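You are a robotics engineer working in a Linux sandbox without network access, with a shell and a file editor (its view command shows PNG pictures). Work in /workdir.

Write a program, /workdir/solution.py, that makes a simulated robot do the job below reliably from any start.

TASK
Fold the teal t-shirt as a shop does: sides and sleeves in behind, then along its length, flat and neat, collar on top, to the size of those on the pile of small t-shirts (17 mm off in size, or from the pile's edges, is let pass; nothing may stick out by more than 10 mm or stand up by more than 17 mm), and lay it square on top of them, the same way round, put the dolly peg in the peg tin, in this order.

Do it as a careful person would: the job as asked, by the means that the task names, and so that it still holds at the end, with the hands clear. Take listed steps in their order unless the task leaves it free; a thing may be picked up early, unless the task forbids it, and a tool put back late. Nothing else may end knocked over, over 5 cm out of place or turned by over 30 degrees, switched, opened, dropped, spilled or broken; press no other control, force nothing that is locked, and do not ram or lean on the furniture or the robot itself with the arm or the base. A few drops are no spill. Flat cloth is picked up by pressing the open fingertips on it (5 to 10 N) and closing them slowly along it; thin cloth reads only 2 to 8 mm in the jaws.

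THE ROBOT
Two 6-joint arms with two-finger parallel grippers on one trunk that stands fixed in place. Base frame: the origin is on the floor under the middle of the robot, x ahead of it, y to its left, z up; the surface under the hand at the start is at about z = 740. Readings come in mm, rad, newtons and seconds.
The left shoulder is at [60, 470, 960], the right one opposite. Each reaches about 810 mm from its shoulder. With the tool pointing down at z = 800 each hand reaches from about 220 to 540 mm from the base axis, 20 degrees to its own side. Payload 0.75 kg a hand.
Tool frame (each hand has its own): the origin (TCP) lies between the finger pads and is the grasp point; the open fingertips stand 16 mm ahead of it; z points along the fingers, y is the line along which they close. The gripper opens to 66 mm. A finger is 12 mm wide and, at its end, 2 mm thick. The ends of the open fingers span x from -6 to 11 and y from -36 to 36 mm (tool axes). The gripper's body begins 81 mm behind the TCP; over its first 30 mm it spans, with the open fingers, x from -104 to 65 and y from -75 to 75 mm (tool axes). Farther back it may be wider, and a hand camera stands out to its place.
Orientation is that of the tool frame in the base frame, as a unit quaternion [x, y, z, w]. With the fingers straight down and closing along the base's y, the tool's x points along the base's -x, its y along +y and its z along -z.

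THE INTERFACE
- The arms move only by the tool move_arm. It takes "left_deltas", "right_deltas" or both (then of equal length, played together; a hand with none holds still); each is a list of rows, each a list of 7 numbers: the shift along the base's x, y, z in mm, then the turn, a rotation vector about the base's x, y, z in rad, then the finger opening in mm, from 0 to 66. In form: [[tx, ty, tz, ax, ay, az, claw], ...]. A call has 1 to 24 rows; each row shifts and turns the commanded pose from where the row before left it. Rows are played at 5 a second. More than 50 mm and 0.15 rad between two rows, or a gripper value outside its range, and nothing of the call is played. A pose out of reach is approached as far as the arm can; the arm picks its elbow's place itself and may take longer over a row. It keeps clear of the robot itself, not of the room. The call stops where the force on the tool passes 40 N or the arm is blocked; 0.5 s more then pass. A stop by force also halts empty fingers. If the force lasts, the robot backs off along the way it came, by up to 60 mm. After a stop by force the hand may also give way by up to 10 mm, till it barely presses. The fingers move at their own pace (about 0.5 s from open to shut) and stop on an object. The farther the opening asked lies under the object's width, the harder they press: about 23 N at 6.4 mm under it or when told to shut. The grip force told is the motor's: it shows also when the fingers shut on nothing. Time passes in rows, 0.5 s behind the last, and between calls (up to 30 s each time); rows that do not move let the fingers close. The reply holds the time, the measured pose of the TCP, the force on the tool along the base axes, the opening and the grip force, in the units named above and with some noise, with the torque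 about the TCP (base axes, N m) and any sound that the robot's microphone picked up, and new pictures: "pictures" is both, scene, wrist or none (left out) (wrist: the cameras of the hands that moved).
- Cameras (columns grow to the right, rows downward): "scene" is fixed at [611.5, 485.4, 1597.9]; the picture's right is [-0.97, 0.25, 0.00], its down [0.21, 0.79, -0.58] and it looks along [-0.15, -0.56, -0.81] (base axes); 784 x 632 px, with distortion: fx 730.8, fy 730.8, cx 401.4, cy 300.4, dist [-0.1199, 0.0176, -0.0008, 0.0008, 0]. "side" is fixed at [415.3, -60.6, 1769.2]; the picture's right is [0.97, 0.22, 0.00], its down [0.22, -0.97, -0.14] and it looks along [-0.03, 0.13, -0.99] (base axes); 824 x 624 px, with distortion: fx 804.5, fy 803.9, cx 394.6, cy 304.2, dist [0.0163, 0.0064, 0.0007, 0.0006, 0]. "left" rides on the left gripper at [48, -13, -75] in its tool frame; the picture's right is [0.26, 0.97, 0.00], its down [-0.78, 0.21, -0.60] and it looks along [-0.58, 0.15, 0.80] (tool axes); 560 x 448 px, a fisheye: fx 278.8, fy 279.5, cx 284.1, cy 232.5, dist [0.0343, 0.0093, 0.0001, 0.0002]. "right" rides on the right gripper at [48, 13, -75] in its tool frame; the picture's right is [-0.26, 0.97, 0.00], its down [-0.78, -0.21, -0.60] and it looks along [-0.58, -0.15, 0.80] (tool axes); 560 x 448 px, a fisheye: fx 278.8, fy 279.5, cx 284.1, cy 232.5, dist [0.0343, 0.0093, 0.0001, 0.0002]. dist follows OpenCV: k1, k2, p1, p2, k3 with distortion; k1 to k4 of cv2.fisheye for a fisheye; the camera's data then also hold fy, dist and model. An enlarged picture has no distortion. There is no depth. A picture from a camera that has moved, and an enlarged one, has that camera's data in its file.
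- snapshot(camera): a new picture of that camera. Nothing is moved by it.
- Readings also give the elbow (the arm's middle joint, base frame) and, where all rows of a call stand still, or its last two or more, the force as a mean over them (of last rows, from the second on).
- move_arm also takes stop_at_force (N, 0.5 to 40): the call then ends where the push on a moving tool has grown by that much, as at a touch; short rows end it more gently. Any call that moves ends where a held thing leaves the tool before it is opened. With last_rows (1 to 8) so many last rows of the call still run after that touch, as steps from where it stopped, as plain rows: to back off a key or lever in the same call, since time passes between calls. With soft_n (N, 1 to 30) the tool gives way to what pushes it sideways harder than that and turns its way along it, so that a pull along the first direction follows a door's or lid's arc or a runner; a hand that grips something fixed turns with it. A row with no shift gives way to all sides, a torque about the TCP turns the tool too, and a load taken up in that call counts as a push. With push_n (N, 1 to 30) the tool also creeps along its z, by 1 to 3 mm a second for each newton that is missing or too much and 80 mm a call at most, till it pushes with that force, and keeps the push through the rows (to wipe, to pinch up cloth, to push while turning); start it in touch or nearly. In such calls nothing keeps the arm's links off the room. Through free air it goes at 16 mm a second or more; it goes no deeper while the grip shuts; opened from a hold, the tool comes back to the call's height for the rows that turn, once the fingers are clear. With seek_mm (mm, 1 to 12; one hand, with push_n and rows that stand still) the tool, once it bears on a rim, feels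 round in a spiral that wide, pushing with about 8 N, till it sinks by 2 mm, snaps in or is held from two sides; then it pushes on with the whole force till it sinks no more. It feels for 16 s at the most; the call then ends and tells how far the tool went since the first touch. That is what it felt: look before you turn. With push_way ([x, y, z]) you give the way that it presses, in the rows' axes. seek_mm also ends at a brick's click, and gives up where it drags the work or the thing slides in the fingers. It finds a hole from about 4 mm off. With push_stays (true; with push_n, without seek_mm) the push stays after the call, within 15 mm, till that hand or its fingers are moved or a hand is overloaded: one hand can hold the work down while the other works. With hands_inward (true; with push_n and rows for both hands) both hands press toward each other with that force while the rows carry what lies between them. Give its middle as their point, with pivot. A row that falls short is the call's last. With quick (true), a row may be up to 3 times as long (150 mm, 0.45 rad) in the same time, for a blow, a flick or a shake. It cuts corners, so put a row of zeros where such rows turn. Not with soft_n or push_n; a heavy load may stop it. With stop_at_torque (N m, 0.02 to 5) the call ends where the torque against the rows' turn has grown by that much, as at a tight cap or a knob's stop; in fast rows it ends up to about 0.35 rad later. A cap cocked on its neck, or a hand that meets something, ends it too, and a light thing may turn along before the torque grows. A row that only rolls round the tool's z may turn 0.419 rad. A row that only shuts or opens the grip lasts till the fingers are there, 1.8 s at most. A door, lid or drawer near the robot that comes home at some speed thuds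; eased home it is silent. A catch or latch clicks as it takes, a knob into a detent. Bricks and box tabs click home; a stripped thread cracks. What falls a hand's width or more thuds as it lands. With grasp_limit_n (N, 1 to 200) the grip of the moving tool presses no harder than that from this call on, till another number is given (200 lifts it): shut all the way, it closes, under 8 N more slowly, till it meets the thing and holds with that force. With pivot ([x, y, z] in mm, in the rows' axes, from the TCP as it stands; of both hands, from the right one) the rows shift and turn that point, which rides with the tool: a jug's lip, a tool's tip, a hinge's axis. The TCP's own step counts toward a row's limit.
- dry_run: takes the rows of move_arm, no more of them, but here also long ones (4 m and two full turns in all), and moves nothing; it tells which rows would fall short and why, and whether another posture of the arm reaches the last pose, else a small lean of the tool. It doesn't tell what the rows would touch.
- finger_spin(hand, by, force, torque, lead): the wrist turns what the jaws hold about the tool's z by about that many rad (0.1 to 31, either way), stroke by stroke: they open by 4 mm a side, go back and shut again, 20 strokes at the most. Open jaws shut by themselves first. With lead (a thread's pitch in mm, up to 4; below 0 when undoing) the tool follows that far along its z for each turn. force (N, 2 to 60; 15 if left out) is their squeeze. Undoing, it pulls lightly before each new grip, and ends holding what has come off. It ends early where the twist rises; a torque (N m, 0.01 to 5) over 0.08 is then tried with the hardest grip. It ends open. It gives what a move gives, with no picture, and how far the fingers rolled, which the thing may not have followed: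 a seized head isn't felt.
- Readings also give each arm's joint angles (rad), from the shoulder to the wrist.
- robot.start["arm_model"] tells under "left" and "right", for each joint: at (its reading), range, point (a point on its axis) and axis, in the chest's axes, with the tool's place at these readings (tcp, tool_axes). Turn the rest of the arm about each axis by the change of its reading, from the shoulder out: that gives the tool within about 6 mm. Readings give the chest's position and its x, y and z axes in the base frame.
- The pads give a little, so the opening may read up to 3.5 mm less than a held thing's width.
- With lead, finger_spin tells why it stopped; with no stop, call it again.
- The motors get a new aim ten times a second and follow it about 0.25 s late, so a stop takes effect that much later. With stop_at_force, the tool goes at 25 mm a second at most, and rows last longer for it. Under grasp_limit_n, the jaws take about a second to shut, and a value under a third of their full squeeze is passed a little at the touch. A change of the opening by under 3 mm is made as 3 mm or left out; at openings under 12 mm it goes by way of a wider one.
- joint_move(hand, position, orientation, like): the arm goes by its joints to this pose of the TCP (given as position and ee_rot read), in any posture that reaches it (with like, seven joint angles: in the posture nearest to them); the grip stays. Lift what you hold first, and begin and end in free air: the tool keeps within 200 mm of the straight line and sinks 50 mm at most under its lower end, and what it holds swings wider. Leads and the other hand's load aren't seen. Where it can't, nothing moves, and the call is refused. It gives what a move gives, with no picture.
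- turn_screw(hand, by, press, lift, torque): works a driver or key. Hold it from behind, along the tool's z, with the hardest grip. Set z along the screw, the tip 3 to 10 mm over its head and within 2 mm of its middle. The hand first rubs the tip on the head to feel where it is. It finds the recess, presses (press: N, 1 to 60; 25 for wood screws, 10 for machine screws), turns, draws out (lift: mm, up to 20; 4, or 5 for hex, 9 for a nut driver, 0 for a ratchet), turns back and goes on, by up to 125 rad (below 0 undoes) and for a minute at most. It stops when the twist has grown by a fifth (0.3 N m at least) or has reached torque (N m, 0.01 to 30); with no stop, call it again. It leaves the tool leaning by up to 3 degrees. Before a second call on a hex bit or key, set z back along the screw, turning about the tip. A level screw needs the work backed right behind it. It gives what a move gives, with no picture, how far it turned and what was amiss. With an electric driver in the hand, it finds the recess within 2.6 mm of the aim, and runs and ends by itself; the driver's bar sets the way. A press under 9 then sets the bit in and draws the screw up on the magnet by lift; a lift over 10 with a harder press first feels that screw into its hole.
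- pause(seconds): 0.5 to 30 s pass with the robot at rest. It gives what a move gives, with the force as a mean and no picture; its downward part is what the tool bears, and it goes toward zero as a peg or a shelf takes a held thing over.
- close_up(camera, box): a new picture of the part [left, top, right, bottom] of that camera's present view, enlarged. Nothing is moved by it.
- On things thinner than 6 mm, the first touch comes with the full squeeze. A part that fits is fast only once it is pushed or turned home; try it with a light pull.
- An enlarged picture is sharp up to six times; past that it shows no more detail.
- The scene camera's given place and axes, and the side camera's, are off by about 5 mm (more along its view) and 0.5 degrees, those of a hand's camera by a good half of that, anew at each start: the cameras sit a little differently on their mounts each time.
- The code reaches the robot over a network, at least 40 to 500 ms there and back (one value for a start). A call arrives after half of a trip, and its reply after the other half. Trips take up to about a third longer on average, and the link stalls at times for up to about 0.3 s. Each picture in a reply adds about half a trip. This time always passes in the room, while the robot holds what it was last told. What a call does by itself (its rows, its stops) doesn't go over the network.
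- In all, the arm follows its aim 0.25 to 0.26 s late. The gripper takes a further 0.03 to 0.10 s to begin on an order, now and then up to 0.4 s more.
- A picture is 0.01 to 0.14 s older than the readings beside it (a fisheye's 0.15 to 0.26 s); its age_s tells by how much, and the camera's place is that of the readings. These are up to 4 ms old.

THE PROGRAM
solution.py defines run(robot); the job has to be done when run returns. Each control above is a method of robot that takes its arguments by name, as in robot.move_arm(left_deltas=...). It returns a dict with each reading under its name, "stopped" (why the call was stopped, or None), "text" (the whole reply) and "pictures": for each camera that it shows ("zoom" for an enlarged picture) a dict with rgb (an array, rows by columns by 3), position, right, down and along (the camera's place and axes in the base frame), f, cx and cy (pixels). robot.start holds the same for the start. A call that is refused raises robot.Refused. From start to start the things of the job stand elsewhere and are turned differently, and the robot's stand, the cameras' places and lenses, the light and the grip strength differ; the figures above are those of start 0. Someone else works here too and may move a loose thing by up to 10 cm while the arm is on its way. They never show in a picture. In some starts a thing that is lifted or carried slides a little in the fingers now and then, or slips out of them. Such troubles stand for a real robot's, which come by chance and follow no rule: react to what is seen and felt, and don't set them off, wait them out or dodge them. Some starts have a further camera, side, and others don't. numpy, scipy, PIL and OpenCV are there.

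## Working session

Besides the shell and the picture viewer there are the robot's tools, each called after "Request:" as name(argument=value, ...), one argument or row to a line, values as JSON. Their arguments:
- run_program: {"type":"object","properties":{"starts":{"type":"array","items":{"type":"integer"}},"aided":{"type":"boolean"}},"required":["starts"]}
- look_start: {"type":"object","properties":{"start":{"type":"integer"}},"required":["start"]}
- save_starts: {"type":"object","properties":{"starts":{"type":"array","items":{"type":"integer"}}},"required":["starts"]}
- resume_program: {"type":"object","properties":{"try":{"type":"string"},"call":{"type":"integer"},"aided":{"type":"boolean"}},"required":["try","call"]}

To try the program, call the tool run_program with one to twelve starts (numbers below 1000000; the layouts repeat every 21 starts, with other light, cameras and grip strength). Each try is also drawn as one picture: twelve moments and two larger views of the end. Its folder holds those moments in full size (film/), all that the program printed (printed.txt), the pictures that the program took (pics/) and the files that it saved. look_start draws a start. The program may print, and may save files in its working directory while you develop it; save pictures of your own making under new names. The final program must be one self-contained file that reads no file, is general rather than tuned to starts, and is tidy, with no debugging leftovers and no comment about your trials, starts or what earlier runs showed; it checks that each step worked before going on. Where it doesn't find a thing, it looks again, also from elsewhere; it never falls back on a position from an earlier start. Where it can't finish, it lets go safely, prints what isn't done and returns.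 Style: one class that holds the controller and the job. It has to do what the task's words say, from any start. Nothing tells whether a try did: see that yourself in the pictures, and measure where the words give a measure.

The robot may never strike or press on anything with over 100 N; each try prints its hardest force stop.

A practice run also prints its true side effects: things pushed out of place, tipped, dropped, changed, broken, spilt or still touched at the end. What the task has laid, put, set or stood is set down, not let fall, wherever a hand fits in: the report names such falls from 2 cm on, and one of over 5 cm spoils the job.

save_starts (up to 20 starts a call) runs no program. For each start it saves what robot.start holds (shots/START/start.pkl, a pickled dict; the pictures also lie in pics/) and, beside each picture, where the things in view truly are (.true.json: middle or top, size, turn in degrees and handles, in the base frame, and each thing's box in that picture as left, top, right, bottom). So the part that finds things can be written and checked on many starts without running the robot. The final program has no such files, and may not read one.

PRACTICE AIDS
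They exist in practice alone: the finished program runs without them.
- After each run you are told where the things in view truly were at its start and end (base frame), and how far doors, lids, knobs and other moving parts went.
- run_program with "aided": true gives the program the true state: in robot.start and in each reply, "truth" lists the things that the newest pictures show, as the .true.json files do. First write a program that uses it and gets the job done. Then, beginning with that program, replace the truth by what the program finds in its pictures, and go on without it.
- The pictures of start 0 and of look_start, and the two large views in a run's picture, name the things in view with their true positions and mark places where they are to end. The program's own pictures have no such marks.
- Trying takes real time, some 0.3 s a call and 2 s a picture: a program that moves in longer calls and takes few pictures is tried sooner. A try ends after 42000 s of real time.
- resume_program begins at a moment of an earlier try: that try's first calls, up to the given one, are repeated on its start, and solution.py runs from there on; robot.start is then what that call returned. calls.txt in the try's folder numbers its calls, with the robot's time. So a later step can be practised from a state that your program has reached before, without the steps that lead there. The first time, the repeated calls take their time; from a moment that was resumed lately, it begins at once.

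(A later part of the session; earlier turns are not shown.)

Request:
run_program(
  starts=[9,10,11,12,13,14,15,16,17,18,19,20],
  aided=true,
)

```text
start 9: the program ran to its end; ended at 63 s after 45 calls; force stops 0; side effects: none; picture: runs/014_start9/film.png
truly, at the start (base frame, mm): teal t-shirt middle [474.0, -227.0, 766.0], its own corners (two of the hem, then the upper outer ends) [[488.0, -239.0, 741.0], [477.0, -173.0, 741.0], [470.0, -132.0, 745.0], [509.0, -319.0, 741.0]], the middle of its top edge [515.0, -120.0, 741.0], 24% lying open; dolly peg middle [406.0, 149.0, 747.0], turned -144.0 degrees; peg tin top [558.0, 56.0, 744.0], turned -56.0 degrees; peg tin middle [558.0, 56.0, 765.0], turned -56.0 degrees
truly, at the end (base frame, mm): teal t-shirt middle [474.0, -227.0, 766.0], its own corners (two of the hem, then the upper outer ends) [[488.0, -239.0, 741.0], [477.0, -173.0, 741.0], [470.0, -132.0, 745.0], [509.0, -319.0, 741.0]], the middle of its top edge [515.0, -120.0, 741.0], 24% lying open; dolly peg middle [406.0, 149.0, 747.0], turned -144.0 degrees; peg tin top [558.0, 56.0, 744.0], turned -56.0 degrees; folded orange t-shirt middle [514.0, -645.0, 792.0], turned -115.0 degrees; folded grey t-shirt middle [521.0, -648.0, 771.0], turned -114.0 degrees; folded yellow t-shirt middle [517.0, -639.0, 750.0], turned -116.0 degrees

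start 10: the program ran to its end; ended at 119 s after 73 calls; force stops 0; side effects: child pile was pushed out of place; picture: runs/014_start10/film.png
truly, at the start (base frame, mm): teal t-shirt middle [408.0, -205.0, 766.0], its own corners (two of the hem, then the upper outer ends) [[425.0, -212.0, 741.0], [396.0, -153.0, 741.0], [376.0, -115.0, 745.0], [469.0, -283.0, 741.0]], the middle of its top edge [416.0, -90.0, 741.0], 24% lying open; dolly peg middle [353.0, 100.0, 747.0], turned 126.0 degrees; peg tin top [545.0, 59.0, 744.0], turned -64.0 degrees; peg tin middle [545.0, 59.0, 765.0], turned -64.0 degrees
truly, at the end (base frame, mm): teal t-shirt middle [408.0, -205.0, 766.0], its own corners (two of the hem, then the upper outer ends) [[425.0, -212.0, 741.0], [396.0, -153.0, 741.0], [376.0, -115.0, 745.0], [469.0, -283.0, 741.0]], the middle of its top edge [416.0, -90.0, 741.0], 24% lying open; dolly peg middle [353.0, 100.0, 747.0], turned 126.0 degrees; peg tin top [545.0, 59.0, 744.0], turned -64.0 degrees; folded orange t-shirt middle [311.0, -721.0, 792.0], turned -122.0 degrees; folded grey t-shirt middle [318.0, -722.0, 771.0], turned -121.0 degrees; folded yellow t-shirt middle [323.0, -724.0, 750.0], turned -120.0 degrees

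start 11: the program ran to its end; ended at 87 s after 62 calls; force stops 0; side effects: child pile was pushed out of place; picture: runs/014_start11/film.png
truly, at the start (base frame, mm): teal t-shirt middle [509.0, -184.0, 766.0], its own corners (two of the hem, then the upper outer ends) [[527.0, -191.0, 741.0], [493.0, -133.0, 741.0], [471.0, -97.0, 745.0], [575.0, -258.0, 741.0]], the middle of its top edge [508.0, -69.0, 741.0], 24% lying open; dolly peg middle [326.0, 35.0, 747.0], turned 125.0 degrees; peg tin top [488.0, 86.0, 744.0], turned -108.0 degrees; peg tin middle [488.0, 86.0, 765.0], turned -108.0 degrees
truly, at the end (base frame, mm): teal t-shirt middle [509.0, -184.0, 766.0], its own corners (two of the hem, then the upper outer ends) [[527.0, -191.0, 741.0], [493.0, -133.0, 741.0], [471.0, -97.0, 745.0], [575.0, -258.0, 741.0]], the middle of its top edge [508.0, -69.0, 741.0], 24% lying open; dolly peg middle [326.0, 35.0, 747.0], turned 125.0 degrees; peg tin top [488.0, 86.0, 744.0], turned -108.0 degrees; folded orange t-shirt middle [444.0, -824.0, 792.0], turned -128.0 degrees; folded grey t-shirt middle [448.0, -829.0, 771.0], turned -127.0 degrees; folded yellow t-shirt middle [446.0, -821.0, 750.0], turned -130.0 degrees

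start 12: the program ran to its end; ended at 113 s after 78 calls; force stops 0; side effects: child pile was pushed out of place; picture: runs/014_start12/film.png
truly, at the start (base frame, mm): teal t-shirt middle [408.0, -40.0, 766.0], its own corners (two of the hem, then the upper outer ends) [[427.0, -41.0, 741.0], [379.0, 5.0, 741.0], [348.0, 33.0, 745.0], [492.0, -92.0, 741.0]], the middle of its top edge [376.0, 71.0, 741.0], 24% lying open; dolly peg middle [336.0, 236.0, 747.0], turned 1.0 degrees; peg tin top [575.0, 234.0, 744.0], turned -88.0 degrees; peg tin middle [575.0, 234.0, 765.0], turned -88.0 degrees
truly, at the end (base frame, mm): teal t-shirt middle [408.0, -40.0, 766.0], its own corners (two of the hem, then the upper outer ends) [[427.0, -41.0, 741.0], [379.0, 5.0, 741.0], [348.0, 33.0, 745.0], [492.0, -92.0, 741.0]], the middle of its top edge [376.0, 71.0, 741.0], 24% lying open; dolly peg middle [336.0, 236.0, 747.0], turned 1.0 degrees; peg tin top [575.0, 234.0, 744.0], turned -88.0 degrees; folded orange t-shirt middle [535.0, -627.0, 792.0], turned -105.0 degrees

start 13: the program ran to its end; ended at 95 s after 62 calls; force stops 0; side effects: none; picture: runs/014_start13/film.png
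truly, at the start (base frame, mm): teal t-shirt middle [513.0, 48.0, 766.0], its own corners (two of the hem, then the upper outer ends) [[530.0, 58.0, 741.0], [464.0, 67.0, 741.0], [422.0, 72.0, 745.0], [612.0, 54.0, 741.0]], the middle of its top edge [423.0, 119.0, 741.0], 24% lying open; dolly peg middle [243.0, 97.0, 747.0], turned -139.0 degrees; peg tin top [290.0, 256.0, 744.0], turned -64.0 degrees; peg tin middle [290.0, 256.0, 765.0], turned -64.0 degrees
truly, at the end (base frame, mm): teal t-shirt middle [513.0, 48.0, 766.0], its own corners (two of the hem, then the upper outer ends) [[530.0, 58.0, 741.0], [464.0, 67.0, 741.0], [422.0, 72.0, 745.0], [612.0, 54.0, 741.0]], the middle of its top edge [423.0, 119.0, 741.0], 24% lying open; dolly peg middle [243.0, 97.0, 747.0], turned -139.0 degrees; peg tin top [290.0, 256.0, 744.0], turned -64.0 degrees; folded orange t-shirt middle [780.0, -222.0, 792.0], turned -57.0 degrees; folded grey t-shirt middle [791.0, -224.0, 771.0], turned -55.0 degrees; folded yellow t-shirt middle [781.0, -222.0, 750.0], turned -57.0 degrees; peg tin middle [290.0, 256.0, 765.0], turned -64.0 degrees

start 14: the program ran to its end; ended at 83 s after 62 calls; force stops 0; side effects: child pile was pushed out of place; picture: runs/014_start14/film.png
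truly, at the start (base frame, mm): teal t-shirt middle [496.0, -243.0, 766.0], its own corners (two of the hem, then the upper outer ends) [[512.0, -253.0, 741.0], [491.0, -190.0, 741.0], [477.0, -150.0, 745.0], [545.0, -329.0, 741.0]], the middle of its top edge [519.0, -131.0, 741.0], 24% lying open; dolly peg middle [291.0, -88.0, 747.0], turned 136.0 degrees; peg tin top [467.0, 6.0, 744.0], turned -85.0 degrees; peg tin middle [467.0, 6.0, 765.0], turned -85.0 degrees; folded orange t-shirt middle [434.0, -634.0, 792.0], turned -84.0 degrees; folded grey t-shirt middle [447.0, -630.0, 771.0], turned -83.0 degrees
truly, at the end (base frame, mm): teal t-shirt middle [496.0, -243.0, 766.0], its own corners (two of the hem, then the upper outer ends) [[512.0, -253.0, 741.0], [491.0, -190.0, 741.0], [477.0, -150.0, 745.0], [545.0, -329.0, 741.0]], the middle of its top edge [519.0, -131.0, 741.0], 24% lying open; dolly peg middle [291.0, -88.0, 747.0], turned 136.0 degrees; peg tin top [467.0, 6.0, 744.0], turned -85.0 degrees; folded orange t-shirt middle [404.0, -800.0, 792.0], turned -126.0 degrees; folded grey t-shirt middle [408.0, -804.0, 771.0], turned -125.0 degrees; folded yellow t-shirt middle [406.0, -796.0, 750.0], turned -127.0 degrees

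start 15: the program ran to its end; ended at 128 s after 70 calls; force stops 0; side effects: child pile was pushed out of place; picture: runs/014_start15/film.png
truly, at the start (base frame, mm): teal t-shirt middle [408.0, -176.0, 766.0], its own corners (two of the hem, then the upper outer ends) [[425.0, -183.0, 741.0], [396.0, -124.0, 741.0], [376.0, -86.0, 745.0], [469.0, -254.0, 741.0]], the middle of its top edge [416.0, -61.0, 741.0], 24% lying open; dolly peg middle [274.0, 101.0, 747.0], turned 9.0 degrees; peg tin top [558.0, 151.0, 744.0], turned -59.0 degrees; peg tin middle [558.0, 151.0, 765.0], turned -59.0 degrees
truly, at the end (base frame, mm): teal t-shirt middle [408.0, -176.0, 766.0], its own corners (two of the hem, then the upper outer ends) [[425.0, -183.0, 741.0], [396.0, -124.0, 741.0], [376.0, -86.0, 745.0], [469.0, -254.0, 741.0]], the middle of its top edge [416.0, -61.0, 741.0], 24% lying open; dolly peg middle [274.0, 101.0, 747.0], turned 9.0 degrees; peg tin top [558.0, 151.0, 744.0], turned -59.0 degrees; folded orange t-shirt middle [466.0, -657.0, 792.0], turned -106.0 degrees; folded grey t-shirt middle [474.0, -666.0, 771.0], turned -105.0 degrees; folded yellow t-shirt middle [469.0, -657.0, 750.0], turned -107.0 degrees

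start 16: the program ran to its end; ended at 94 s after 58 calls; force stops 0; side effects: child pile was pushed out of place; picture: runs/014_start16/film.png
truly, at the start (base frame, mm): teal t-shirt middle [486.0, -258.0, 766.0], its own corners (two of the hem, then the upper outer ends) [[501.0, -269.0, 741.0], [486.0, -204.0, 741.0], [477.0, -163.0, 745.0], [525.0, -349.0, 741.0]], the middle of its top edge [522.0, -149.0, 741.0], 24% lying open; dolly peg middle [326.0, -75.0, 747.0], turned 19.0 degrees; peg tin top [547.0, 18.0, 744.0], turned -79.0 degrees; peg tin middle [547.0, 18.0, 765.0], turned -79.0 degrees
truly, at the end (base frame, mm): teal t-shirt middle [486.0, -258.0, 766.0], its own corners (two of the hem, then the upper outer ends) [[501.0, -269.0, 741.0], [486.0, -204.0, 741.0], [477.0, -163.0, 745.0], [525.0, -349.0, 741.0]], the middle of its top edge [522.0, -149.0, 741.0], 24% lying open; dolly peg middle [326.0, -75.0, 747.0], turned 19.0 degrees; peg tin top [547.0, 18.0, 744.0], turned -79.0 degrees; folded orange t-shirt middle [527.0, -741.0, 792.0], turned -94.0 degrees; folded grey t-shirt middle [537.0, -746.0, 771.0], turned -93.0 degrees; folded yellow t-shirt middle [531.0, -742.0, 750.0], turned -96.0 degrees

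start 17: the program ran to its end; ended at 90 s after 66 calls; force stops 0; side effects: child pile was pushed out of place; picture: runs/014_start17/film.png
truly, at the start (base frame, mm): teal t-shirt middle [543.0, -212.0, 766.0], its own corners (two of the hem, then the upper outer ends) [[561.0, -217.0, 741.0], [521.0, -164.0, 741.0], [495.0, -130.0, 745.0], [617.0, -278.0, 741.0]], the middle of its top edge [529.0, -98.0, 741.0], 24% lying open; dolly peg middle [365.0, 105.0, 747.0], turned -67.0 degrees; peg tin top [549.0, 50.0, 744.0], turned -90.0 degrees; peg tin middle [549.0, 50.0, 765.0], turned -90.0 degrees
truly, at the end (base frame, mm): teal t-shirt middle [543.0, -212.0, 766.0], its own corners (two of the hem, then the upper outer ends) [[561.0, -217.0, 741.0], [521.0, -164.0, 741.0], [495.0, -130.0, 745.0], [617.0, -278.0, 741.0]], the middle of its top edge [529.0, -98.0, 741.0], 24% lying open; dolly peg middle [365.0, 105.0, 747.0], turned -67.0 degrees; peg tin top [549.0, 50.0, 744.0], turned -90.0 degrees; folded orange t-shirt middle [734.0, -574.0, 792.0], turned -90.0 degrees; folded grey t-shirt middle [747.0, -576.0, 771.0], turned -89.0 degrees; folded yellow t-shirt middle [739.0, -572.0, 750.0], turned -92.0 degrees

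start 18: the program ran to its end; ended at 140 s after 88 calls; force stops 5, the hardest at 51 N; side effects: child pile was pushed out of place; child pile was pushed out of place; picture: runs/014_start18/film.png
truly, at the start (base frame, mm): teal t-shirt middle [455.0, -186.0, 766.0], its own corners (two of the hem, then the upper outer ends) [[472.0, -193.0, 741.0], [440.0, -135.0, 741.0], [420.0, -98.0, 745.0], [518.0, -263.0, 741.0]], the middle of its top edge [459.0, -72.0, 741.0], 24% lying open; dolly peg middle [294.0, 42.0, 747.0], turned 158.0 degrees; peg tin top [430.0, 151.0, 744.0], turned -86.0 degrees; peg tin middle [430.0, 151.0, 765.0], turned -86.0 degrees
truly, at the end (base frame, mm): teal t-shirt middle [455.0, -186.0, 766.0], its own corners (two of the hem, then the upper outer ends) [[472.0, -193.0, 741.0], [440.0, -135.0, 741.0], [420.0, -98.0, 745.0], [518.0, -263.0, 741.0]], the middle of its top edge [459.0, -72.0, 741.0], 24% lying open; dolly peg middle [294.0, 42.0, 747.0], turned 158.0 degrees; peg tin top [430.0, 151.0, 744.0], turned -86.0 degrees; folded orange t-shirt middle [286.0, -708.0, 793.0], turned -151.0 degrees; folded grey t-shirt middle [321.0, -693.0, 761.0], turned -125.0 degrees; folded yellow t-shirt middle [271.0, -713.0, 750.0], turned -121.0 degrees

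start 19: the program ran to its end; ended at 140 s after 90 calls; force stops 0; side effects: child pile was pushed out of place; picture: runs/014_start19/film.png
truly, at the start (base frame, mm): teal t-shirt middle [435.0, -159.0, 766.0], its own corners (two of the hem, then the upper outer ends) [[449.0, -172.0, 741.0], [440.0, -106.0, 741.0], [433.0, -64.0, 745.0], [468.0, -252.0, 741.0]], the middle of its top edge [479.0, -52.0, 741.0], 24% lying open; dolly peg middle [321.0, 69.0, 747.0], turned 31.0 degrees; peg tin top [503.0, 176.0, 744.0], turned -86.0 degrees; peg tin middle [503.0, 176.0, 765.0], turned -86.0 degrees
truly, at the end (base frame, mm): teal t-shirt middle [435.0, -159.0, 766.0], its own corners (two of the hem, then the upper outer ends) [[449.0, -172.0, 741.0], [440.0, -106.0, 741.0], [433.0, -64.0, 745.0], [468.0, -252.0, 741.0]], the middle of its top edge [479.0, -52.0, 741.0], 24% lying open; dolly peg middle [321.0, 69.0, 747.0], turned 31.0 degrees; peg tin top [503.0, 176.0, 744.0], turned -86.0 degrees; folded orange t-shirt middle [535.0, -399.0, 792.0], turned -110.0 degrees; folded grey t-shirt middle [543.0, -406.0, 771.0], turned -110.0 degrees

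start 20: the program ran to its end; ended at 206 s after 121 calls; force stops 0; side effects: child pile was pushed out of place; picture: runs/014_start20/film.png
truly, at the start (base frame, mm): teal t-shirt middle [416.0, -269.0, 766.0], its own corners (two of the hem, then the upper outer ends) [[435.0, -269.0, 741.0], [384.0, -226.0, 741.0], [352.0, -199.0, 745.0], [502.0, -318.0, 741.0]], the middle of its top edge [379.0, -160.0, 741.0], 24% lying open; dolly peg middle [409.0, 22.0, 747.0], turned -20.0 degrees; peg tin top [588.0, -133.0, 744.0], turned -74.0 degrees; peg tin middle [588.0, -133.0, 765.0], turned -74.0 degrees; folded orange t-shirt middle [346.0, -707.0, 792.0], turned -81.0 degrees; folded grey t-shirt middle [358.0, -702.0, 771.0], turned -80.0 degrees; folded yellow t-shirt middle [352.0, -698.0, 750.0], turned -83.0 degrees
truly, at the end (base frame, mm): teal t-shirt middle [416.0, -269.0, 766.0], its own corners (two of the hem, then the upper outer ends) [[435.0, -269.0, 741.0], [384.0, -226.0, 741.0], [352.0, -199.0, 745.0], [502.0, -318.0, 741.0]], the middle of its top edge [379.0, -160.0, 741.0], 24% lying open; dolly peg middle [409.0, 22.0, 747.0], turned -20.0 degrees; peg tin top [588.0, -133.0, 744.0], turned -74.0 degrees; peg tin middle [588.0, -133.0, 765.0], turned -74.0 degrees
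 job
    at=F.pile_place(); say('END',at,np.degrees(at[2]),slabs(F))
  File "/workdir/core.py", line 1140, in pile_place
    at = self.locate("pile", "right")
  File "/workdir/core.py", line 764, in locate
    raise Unfinished(f"the {name} cannot be found")
core.Unfinished: the pile cannot be found
```

```bash
cd /workdir/runs; for r in 9 10 11 12 14 15 16 17 18 19 20; do echo "== $r"; grep -E '^PUSH|^   hand|^END|!!' 014_start$r/out.txt | sed -e 's/\.0//g' -e 's/, (\[.*\]), *(\[.*\])\]/]/' | python3 -c "
import sys,re
for l in sys.stdin:
    m=re.search(r'\[\(\[([-\d]+), ([-\d]+)\], ([-\d]+)\).*\(\[([-\d]+), ([-\d]+)\], ([-\d]+)\)\]',l)
    l=l.rstrip()
    if m: l=l[:m.start()]+'top(%s,%s,%s) bot(%s,%s,%s)'%m.groups()+l[m.end():].replace(', ','')
    print(re.sub(r' +',' ',l)[:150])
" | awk '/^PUSH/{if(last)print last; last=""; print; n=0; next} /hand/{n++; if(n==2)print; last=$0; next} {if(last)print last; last=""; print}'; done
```

```text
== 9
PUSH 0 0 60 0 50 0 at [ 513.1 -641.8 2.6] 149.5753716537604 top(514,-645,-25) bot(517,-639,-26) [00000000000000]
PUSH 2 -0.5 70 60 0 66 at [ 512.1 -641.7 5.8] 329.81291446489115 top(514,-645,-25) bot(517,-639,-26) [00000000000001]
PUSH 0 0.9 120 60 0 66 at [ 512.4 -642.2 2.7] 152.25906215644653 top(514,-645,-25) bot(517,-639,-26) [00000000001111]
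PUSH 1 -0.6 80 60 0 66 at [ 512.5 -641.7 2.7] 151.96669936264382 top(514,-645,-25) bot(517,-639,-26) [11111111100000]
END [ 512.3 -641.6 2.7] 1521472323099412 top(514,-645,-25) bot(517,-639,-26)
== 10
PUSH 0 0 60 0 75 0 at [ 371.5 -622.7 3.4] 197.24256892767488 top(382,-621,24) bot(384,-618,22) [11111111111111]
 hand [ 471.8 -669.4] -163 F [14.5, -4, -4.1] top(348,-615,16) bot(364,-611,17)
 hand [ 443.4 -678.8] -163 F [11, -4.4, -5.4] top(326,-609,9) bot(344,-604,10)
PUSH 2 -0.5 110 60 0 66 at [ 314.8 -609. 3.3] 186.81300333681818 top(326,-609,9) bot(344,-604,10) [00000000000000]
PUSH 0 0.9 180 60 0 66 at [ 314.7 -608.8 3.3] 186.79917264730815 top(326,-609,9) bot(344,-604,10) [11111111111100]
PUSH 1 -0.6 120 60 0 66 at [ 314.7 -609.3 3.3] 186.68850831897907 top(326,-609,9) bot(344,-604,10) [11111111111111]
 hand [ 345.3 -577.8] -100 F [-6.3, 2.2, 3.5] top(327,-668,-15) bot(342,-677,-13)
 hand [ 369.3 -647.4] -117 F [-5.9, 3.3, 3.4] top(312,-720,-32) bot(323,-724,-30)
END [ 301.7 -717.1 5.8] 331.6398623832617 top(311,-721,-32) bot(323,-724,-30)
== 11
PUSH 0 0 60 0 50 0 at [ 483.6 -659.6 6.3] 358.10107409535016 top(492,-664,0) bot(496,-661,-1) [00000000000000]
PUSH 2 -0.5 150 60 0 66 at [ 482.9 -660.4 3.1] 177.41557657040855 top(492,-664,0) bot(496,-661,-1) [11000000011111]
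PUSH 0 0.9 260 60 0 66 at [ 482.5 -660.2 3.1] 177.8779601549015 top(492,-664,0) bot(496,-661,-1) [00001111111111]
PUSH 1 -0.6 170 60 0 66 at [ 484.2 -659.1 3.1] 177.96080865762642 top(492,-664,0) bot(496,-661,-1) [11111111111111]
 hand [ 516. -653.6] -109 F [-9.5, 4.1, 2.4] top(480,-749,-21) bot(483,-745,-22)
 hand [ 516.8 -751.1] -127 F [-11.7, 5.6, 3] top(444,-824,-38) bot(446,-821,-39)
END [ 438.3 -814. 5.6] 321.72656681203216 top(444,-824,-38) bot(446,-821,-40)
== 12
PUSH 0 0 60 0 75 0 at [ 520.3 -567.9 3.5] 202.26978289365053 top(519,-560,18) bot(523,-553,16) [00000000000000]
PUSH 2 -0.5 70 60 0 66 at [ 520.3 -567.8 3.5] 202.2056718310996 top(519,-560,18) bot(523,-553,16) [11111110000000]
PUSH 0 0.9 120 120 0 66 at [ 519.9 -567.9 3.5] 202.37734317132882 top(519,-560,18) bot(523,-553,16) [00001111111111]
PUSH 1 -0.6 80 60 0 66 at [ 520.1 -567.8 3.5] 202.1619256826712 top(519,-560,18) bot(523,-553,16) [11111111111111]
 hand [ 536.3 -507.9] -87 F [-11.3, 0.7, 2.3] top(529,-600,2) bot(534,-596,0)
 hand [ 581.1 -548. ] -103 F [-16.3, 1.8, 6] top(535,-626,-15) bot(538,-627,-16)
END [ 529.6 -634.1 3. ] 169.96508347690292 top(535,-627,-15) bot(538,-627,-16)
== 14
PUSH 0 0 60 0 75 0 at [ 432.7 -630.5 3.1] 180.37433298030362 top(434,-634,6) bot(440,-627,5) [00000000111111]
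PUSH 2 -0.5 150 60 0 66 at [ 433.3 -631. 3.2] 180.8494976229289 top(434,-634,6) bot(440,-627,5) [11000000000011]
PUSH 0 0.9 260 120 0 66 at [ 433.3 -630.6 3.1] 180.340097522931 top(434,-634,6) bot(440,-627,5) [00111111111111]
PUSH 1 -0.6 170 60 0 66 at [ 432.9 -630.7 3.1] 180.41131260665802 top(434,-634,6) bot(440,-627,5) [11111111111111]
 hand [ 465.4 -626.2] -105 F [-9.4, 3.5, 3.7] top(431,-722,-18) bot(434,-720,-19)
 hand [ 471. -720.2] -123 F [-9.7, 5.6, 3.2] top(404,-800,-36) bot(406,-796,-37)
END [ 404.2 -793.2 2.6] 151.43732379886487 top(404,-800,-36) bot(406,-796,-37)
== 15
PUSH 0 0 60 0 50 0 at [ 453.7 -594.2 3.4] 197.37302391104748 top(459,-587,17) bot(463,-580,16) [00000001111111]
PUSH 2 -0.5 70 120 0 66 at [ 453.9 -594.6 3.4] 197.65661090326202 top(459,-587,17) bot(463,-580,16) [11111000000000]
PUSH 0 0.9 120 180 0 66 at [ 453.5 -594.6 3.4] 197.47410382850495 top(459,-587,17) bot(463,-580,16) [01111111111111]
PUSH 1 -0.6 80 120 0 66 at [ 453.6 -594.2 3.4] 197.64171427718486 top(459,-587,17) bot(463,-580,16) [11111111111111]
 hand [ 490.1 -534.2] -90 F [-10.2, 1.3, 2.4] top(469,-629,-1) bot(473,-628,-3)
 hand [ 548.2 -581.5] -107 F [-12.1, 1.8, 2.5] top(466,-657,-16) bot(469,-657,-17)
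END [ 459. -661.6 3. ] 169.6850821780102 top(466,-657,-16) bot(469,-657,-17)
== 16
PUSH 0 0 60 0 75 0 at [ 431.6 -751.4 6.6] 375.6352209606074 top(432,-750,18) bot(436,-743,16) [01111111111111]
PUSH 2 -0.5 110 120 0 66 at [ 431.9 -750.4 3.4] 195.1411984107056 top(432,-750,18) bot(436,-743,16) [11111111111111]
 hand [ 369.3 -714.1] 7 F [4.2, -6.4, -6.4] top(480,-740,7) bot(486,-732,5)
 hand [ 430.4 -661.9] -8 F [-6.9, 3.3, 3.7] top(526,-740,-4) bot(531,-741,-6)
PUSH 0 0.9 180 180 0 66 at [ 524.5 -742.2 6.2] 353.4929477815191 top(527,-741,-4) bot(531,-742,-6) [11111111000000]
PUSH 1 -0.6 120 120 0 66 at [ 524.2 -742.2 3. ] 173.33748860375252 top(527,-741,-4) bot(531,-742,-6) [11111110000000]
END [ 524.2 -742.1 3. ] 173.11332986143105 top(527,-741,-4) bot(531,-742,-6)
== 17
PUSH 0 0 60 0 50 0 at [ 601.5 -599.2 3.5] 202.76798378645213 top(606,-593,24) bot(608,-592,23) [00000000000000]
PUSH 2 -0.5 150 120 0 66 at [ 601.9 -600.4 3.5] 202.47249173384566 top(606,-593,24) bot(608,-592,23) [11111111111111]
 hand [ 553.4 -567.6] 8 F [-9.4, 2.2, 3.5] top(665,-580,10) bot(670,-571,9)
 hand [ 626.3 -508.6] -7 F [-11.9, -0.1, 3] top(733,-574,0) bot(738,-572,-1)
PUSH 0 0.9 260 180 0 66 at [ 728.3 -575.1 6.4] 365.9618128080704 top(734,-574,0) bot(739,-572,-2) [11110000000000]
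PUSH 1 -0.6 170 120 0 66 at [ 726.3 -575. 6.4] 366.18847743639463 top(734,-574,0) bot(739,-572,-2) [00000000000111]
END [ 726.7 -575.6 6.4] 366.13727074315443 top(734,-574,0) bot(739,-572,-2)
== 18
PUSH 0 0 60 0 75 0 at [ 348. -624.6 3.4] 192.18660828093928 top(358,-630,19) bot(361,-624,18) [11111111111111]
 hand [ 444.8 -680.6] -162 F [11.4, -2.9, -4.5] top(319,-622,10) bot(336,-615,12)
 hand [ 416.2 -686.7] -162 F [11.1, -3.7, -3.1] top(297,-614,4) bot(316,-610,5)
PUSH 2 -0.5 70 120 0 66 at [ 287.1 -607.2 3.2] 183.8846976967336 top(297,-614,4) bot(316,-610,5) [00000000000000]
PUSH 0 0.9 120 20 0 66 at [ 286.9 -607. 3.2] 183.86753262614866 top(297,-614,4) bot(316,-610,5) [11111111111111]
 hand [ 404.4 -574.3] -164 F [-5.4, 2.2, 1.1] top(286,-606,7) bot(297,-605,7)
 !! ['stopped in row 5 (right hand): the force on the tool passed its limit at 48 N (the readings are from after the stop); the commanded pose is now 
PUSH 1 -0.6 80 120 0 66 at [ 280.1 -617.7 3.2] 180.88345683794012 top(290,-626,-3) bot(283,-609,17) [11111111111111]
 hand [ 333.5 -571.4] -100 F [-6.3, 2.2, 2.9] top(287,-675,-38) bot(281,-693,-13)
 hand [ 376.4 -632.7] -117 F [-6.7, 5.3, 5.7] top(284,-708,-60) bot(271,-713,-31)
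END [ 279.8 -693.2 2.1] 119.96269104643824 top(286,-708,-61) bot(271,-713,-31)
== 19
PUSH 0 0 60 0 50 0 at [ 536.6 -496. 3.4] 193.44641176459007 top(544,-500,9) bot(550,-491,8) [00000000000000]
PUSH 2 -0.5 110 120 0 66 at [ 536.3 -495.7 6.5] 373.34132535361414 top(544,-500,9) bot(550,-491,8) [00000000000000]
PUSH 0 0.9 180 20 0 66 at [ 536.9 -496.4 3.4] 193.25356843906744 top(544,-500,9) bot(550,-491,8) [00000011111111]
PUSH 1 -0.6 120 120 0 66 at [ 536.3 -495.9 6.5] 373.3298435675646 top(544,-500,9) bot(550,-491,8) [11111111111111]
 hand [ 489.8 -533.6] 87 F [9.4, -4.6, -5.2] top(528,-444,-3) bot(534,-449,-3)
 hand [ 440.9 -461. ] 69 F [7.1, -3, -4.5] top(535,-399,-20) bot(539,-404,-20)
END [ 525.3 -392.6 5.9] 339.12565336725777 top(535,-399,-20) bot(539,-404,-20)
== 20
PUSH 0 0 60 0 75 0 at [ 349.4 -706.7 3.2] 184.21823840094666 top(346,-707,9) bot(352,-698,7) [01111111111111]
PUSH 2 -0.5 150 120 0 66 at [ 349.1 -706.6 3.2] 184.12574703314803 top(346,-707,9) bot(352,-698,7) [00000000000000]
PUSH 0 0.9 260 20 0 66 at [ 349.1 -706.6 3.2] 184.12343976999648 top(346,-707,9) bot(352,-698,7) [11111111111100]
PUSH 1 -0.6 170 120 0 66 at [ 349.1 -706.7 3.2] 1847939867889925 top(346,-707,9) bot(352,-698,7) [11111111111111]
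 hand [ 397.1 -701.6] -106 F [-8.3, 5.2, 2.5] top(343,-790,-15) bot(347,-790,-17)
```

```bash
cd /workdir && wc -l src/*.py dev.py build.py && cat build.py && cat src/a_geometry.py
```

```text
  200 src/a_geometry.py
  205 src/b_vision.py
   55 src/b_wshirt.py
  207 src/c_control.py
  223 src/d_things.py
  278 src/e_cloth.py
   46 dev.py
    2 build.py
 1216 total
import glob
open('/workdir/core.py','w').write(''.join(open(f).read() for f in sorted(glob.glob('/workdir/src/*.py'))))
"""Fold the teal t-shirt, lay it on the pile, then put the dolly peg in the peg tin.

Lengths are in mm and angles in rad, in the base frame. A hand pose is the array
[x, y, z, heading, tilt, roll]: where the fingertips are, the way the hand leans, how far
it leans from straight down, and its turn about the fingers.
"""
from itertools import islice, permutations, product
from types import SimpleNamespace as Bag

import cv2
import numpy as np
from scipy import ndimage
from scipy.optimize import least_squares, minimize
from scipy.spatial.transform import Rotation

HANDS = ("left", "right")
SIDE = {"left": 1.0, "right": -1.0}
TABLE = 740.0

# The arm: links, joint axes, and how its soft joints lag (degrees; plain, and per unit of load).
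SHOULDER = {hand: np.array([60.0, 470.0 * SIDE[hand], 960.0]) for hand in HANDS}
UPPER_ARM, FOREARM, WRIST, FINGERTIP = 305.9, 300.0, 199.7, 16.0
JOINT_AXES = (2, 1, 1, 0, 1, 0)
TOOL_AXES = np.array([[0.0, 0, 1], [0, 1, 0], [-1, 0, 0]])
SAG = np.radians([0, -1.28, -0.35, 0, -0.5, 0])
FRICTION = np.radians([0.22, 0.54, 0.13, 0.22, 0.28, 0.25])
LOAD_FRICTION = np.radians([0, 0.66, 0.81, 0, 0.3, 0])

# The front top edge of the trunk, which is wider than the table.
TRUNK = np.array([160.0, 0, 840])
# Balls (x, y, z, radius in tool axes) that cover a gripper with its brackets.
GRIPPER = np.array([
    [2, 0, 0, 22], [0, -18, -35, 32], [0, 18, -35, 32], [0, -50, -92, 36], [0, 50, -92, 36],
    [45, 0, -90, 36], [-60, 0, -105, 34], [-104, 0, -118, 44], [0, 0, -130, 50], [0, 0, -190, 50]], float)
# Outline of one finger as its camera sees it (tool axes, y from the finger's inner face).
FINGER = np.array([
    [-5, -1, 17], [-5, 3, 17], [8, -1, 17], [26, -4, -62], [22, 46, -70], [-20, -3, -70],
    [-12, 50, -44], [-12, 30, -24], [14, 46, -38]], float)

# The top view of the table: row = x, column = y.
CELL = 2.0
GRID = np.stack(np.meshgrid(np.arange(100, 960, CELL), np.arange(-960, 620, CELL), indexing="ij"), -1)


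def vec(*values):
    return np.array(values, float)


def norm(v):
    return np.linalg.norm(v, axis=-1)


def unit(v):
    return np.asarray(v, float) / max(norm(v), 1e-9)


def bearing(v):
    return np.arctan2(v[1], v[0])


def way(angle):
    return vec(np.cos(angle), np.sin(angle))


def left_of(v):
    return vec(-v[1], v[0])


def wrap(angle, period=2 * np.pi):
    return (angle + period / 2) % period - period / 2


def turn(axis, angle):
    """Rotation matrix about the x (0), y (1) or z (2) axis."""
    m, i, j = np.eye(3), (axis + 1) % 3, (axis + 2) % 3
    m[i, i] = m[j, j] = np.cos(angle)
    m[j, i], m[i, j] = np.sin(angle), -np.sin(angle)
    return m


def place(points, at):
    """Points of a thing's own frame, moved to at = (x, y, turn)."""
    out = np.array(points, float)
    out[..., :2] = out[..., :2] @ turn(2, at[2])[:2, :2].T + at[:2]
    return out


def unplace(points, at):
    return (np.asarray(points, float) - at[:2]) @ turn(2, at[2])[:2, :2]


def raised(z):
    """The change of a pose that lifts it by z."""
    return vec(0, 0, z, 0, 0, 0)


def tool_frame(pose):
    axes = turn(2, pose[3]) @ turn(1, np.pi - pose[4]) @ turn(2, pose[5])
    return pose[:3] - FINGERTIP * axes[:, 2], axes


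def arm_chain(hand, q):
    """Forward kinematics: the TCP, the tool's axes, and each joint's axis and place."""
    frame, point, axes, points = np.eye(3), SHOULDER[hand], [], []
    for axis, length, angle in zip(JOINT_AXES, (0, UPPER_ARM, FOREARM, 0, WRIST, 0), q):
        axes.append(frame[:, axis])
        points.append(point)
        frame = frame @ turn(axis, angle)
        point = point + frame[:, 0] * length
    return point, frame @ TOOL_AXES, np.array(axes), np.array(points)


def arm_joints(hand, tcp, axes):
    """Inverse kinematics, elbow up."""
    w = tcp - WRIST * axes[:, 2] - SHOULDER[hand]
    d = np.clip(norm(w), 50, UPPER_ARM + FOREARM - 0.01)
    lift = np.arccos((UPPER_ARM ** 2 + d * d - FOREARM ** 2) / (2 * UPPER_ARM * d))
    bend = np.arccos((d * d - UPPER_ARM ** 2 - FOREARM ** 2) / (2 * UPPER_ARM * FOREARM))
    base, raised = bearing(w), -np.arctan2(w[2], norm(w[:2])) - lift
    m = (turn(2, base) @ turn(1, raised + bend)).T @ axes @ TOOL_AXES.T
    return vec(base, raised, bend, np.arctan2(m[1, 0], -m[2, 0]), np.arccos(np.clip(m[0, 0], -1, 1)),
               np.arctan2(m[0, 1], m[0, 2]))


def reachable(hand, pose, bend=0.4):
    """Whether a pose keeps the elbow bent by so much, the joints in their ranges and the gripper off the trunk."""
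    tcp, axes = tool_frame(pose)
    q = arm_joints(hand, tcp, axes)
    if not (bend < q[2] < 2.7 and -3.0 < q[1] < -0.3 and abs(q[3]) < 1.9 and 0.25 < q[4] < 2.05 and abs(q[5]) < 2.9):
        return False
    beyond = np.maximum(tcp + GRIPPER[:, :3] @ axes.T - TRUNK, 0)
    return (np.hypot(beyond[:, 0], beyond[:, 2]) - GRIPPER[:, 3]).min() > 15


def joint_lag(hand, q, going):
    """How far the command has to lead each joint, for the ways (-1 to 1) in which they last moved."""
    tcp, _, axes, points = arm_chain(hand, q)
    load = np.zeros(6)
    for mass, at, last in ((1.03, points[2], 1), (0.68, points[3], 2), (1.0, tcp, 5)):
        load[:last + 1] -= mass * np.cross(axes, at - points)[:last + 1, 2] / 1000
    return SAG * load + going * (FRICTION + LOAD_FRICTION * abs(load))


def outward(hand, point):
    """The bearing of a point from the hand's shoulder."""
    return bearing(point[:2] - SHOULDER[hand][:2])


def holding(grasp, at, skew=0.0):
    """The pose of a grasp (given in a thing's own frame) on the thing at a place, or None if it is out of reach."""
    if norm(at[:2] - SHOULDER[grasp.hand][:2]) > 680 + 200 * grasp.tilt:
        return None
    tip = place(grasp.tip, at)
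    home = outward(grasp.hand, tip)
    pose = vec(*tip, home + wrap(at[2] + grasp.heading + skew - home), grasp.tilt, 0)
    return pose if abs(pose[3] - home) < 2.2 and reachable(grasp.hand, pose) else None


def arm_balls(hand, tcp, axes):
    """Middles and radii of balls that cover an arm."""
    shoulder, elbow, wrist = arm_chain(hand, arm_joints(hand, tcp, axes))[3][1:4]
    links = np.vstack([np.linspace(wrist, elbow, 7), np.linspace(elbow, shoulder, 7)])
    return np.vstack([tcp + GRIPPER[:, :3] @ axes.T, links]), np.r_[GRIPPER[:, 3], [45.0] * 14]


def balls_gap(a, b):
    return (norm(a[0][:, None] - b[0]) - a[1][:, None] - b[1]).min()


def clearance(poses):
    """The gap between the two arms in these poses."""
    return balls_gap(*(arm_balls(hand, *tool_frame(poses[hand])) for hand in HANDS))


def pose_options(hand, tip, heading, tilt):
    """The poses with the fingertips at tip that the arm reaches, the nearest to a heading and tilt first."""
    if norm(tip - SHOULDER[hand]) > 815:
        return
    home = outward(hand, tip)
    heading = home + wrap(heading - home)
    steepest = np.interp(tip[2] - TABLE, (5, 110, 300), (0.84, 1.2, 1.7))
    headings = {heading, *(home + np.arange(-2.1, 2.2, 0.14))}
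    tilts = {min(tilt, steepest), *np.arange(steepest, 0, -0.07)}
    for cost, h, t in sorted(((h - heading) ** 2 + 0.6 * (t - tilt) ** 2, h, t) for h in headings for t in tilts):
        pose = vec(*tip, h, t, 0)
        along = vec(*(np.sin(t) * way(h)), -np.cos(t))
        if norm(tip - (WRIST + FINGERTIP) * along - SHOULDER[hand]) < 600 and reachable(hand, pose):
            yield Bag(pose=pose, cost=cost, balls=arm_balls(hand, *tool_frame(pose)))


def poses_at(tips, likes):
    """For each hand a pose at its tip, near its liked (heading, tilt), the hands clear of each other; or None."""
    for count in (1, 12, 70):
        options = [list(islice(pose_options(hand, tips[hand], *likes[hand]), count)) for hand in tips]
        for choice in sorted(product(*options), key=lambda choice: sum(option.cost for option in choice)):
            if len(choice) == 1 or balls_gap(choice[0].balls, choice[1].balls) > 18:
                return {hand: option.pose for hand, option in zip(tips, choice)}
    return None
```

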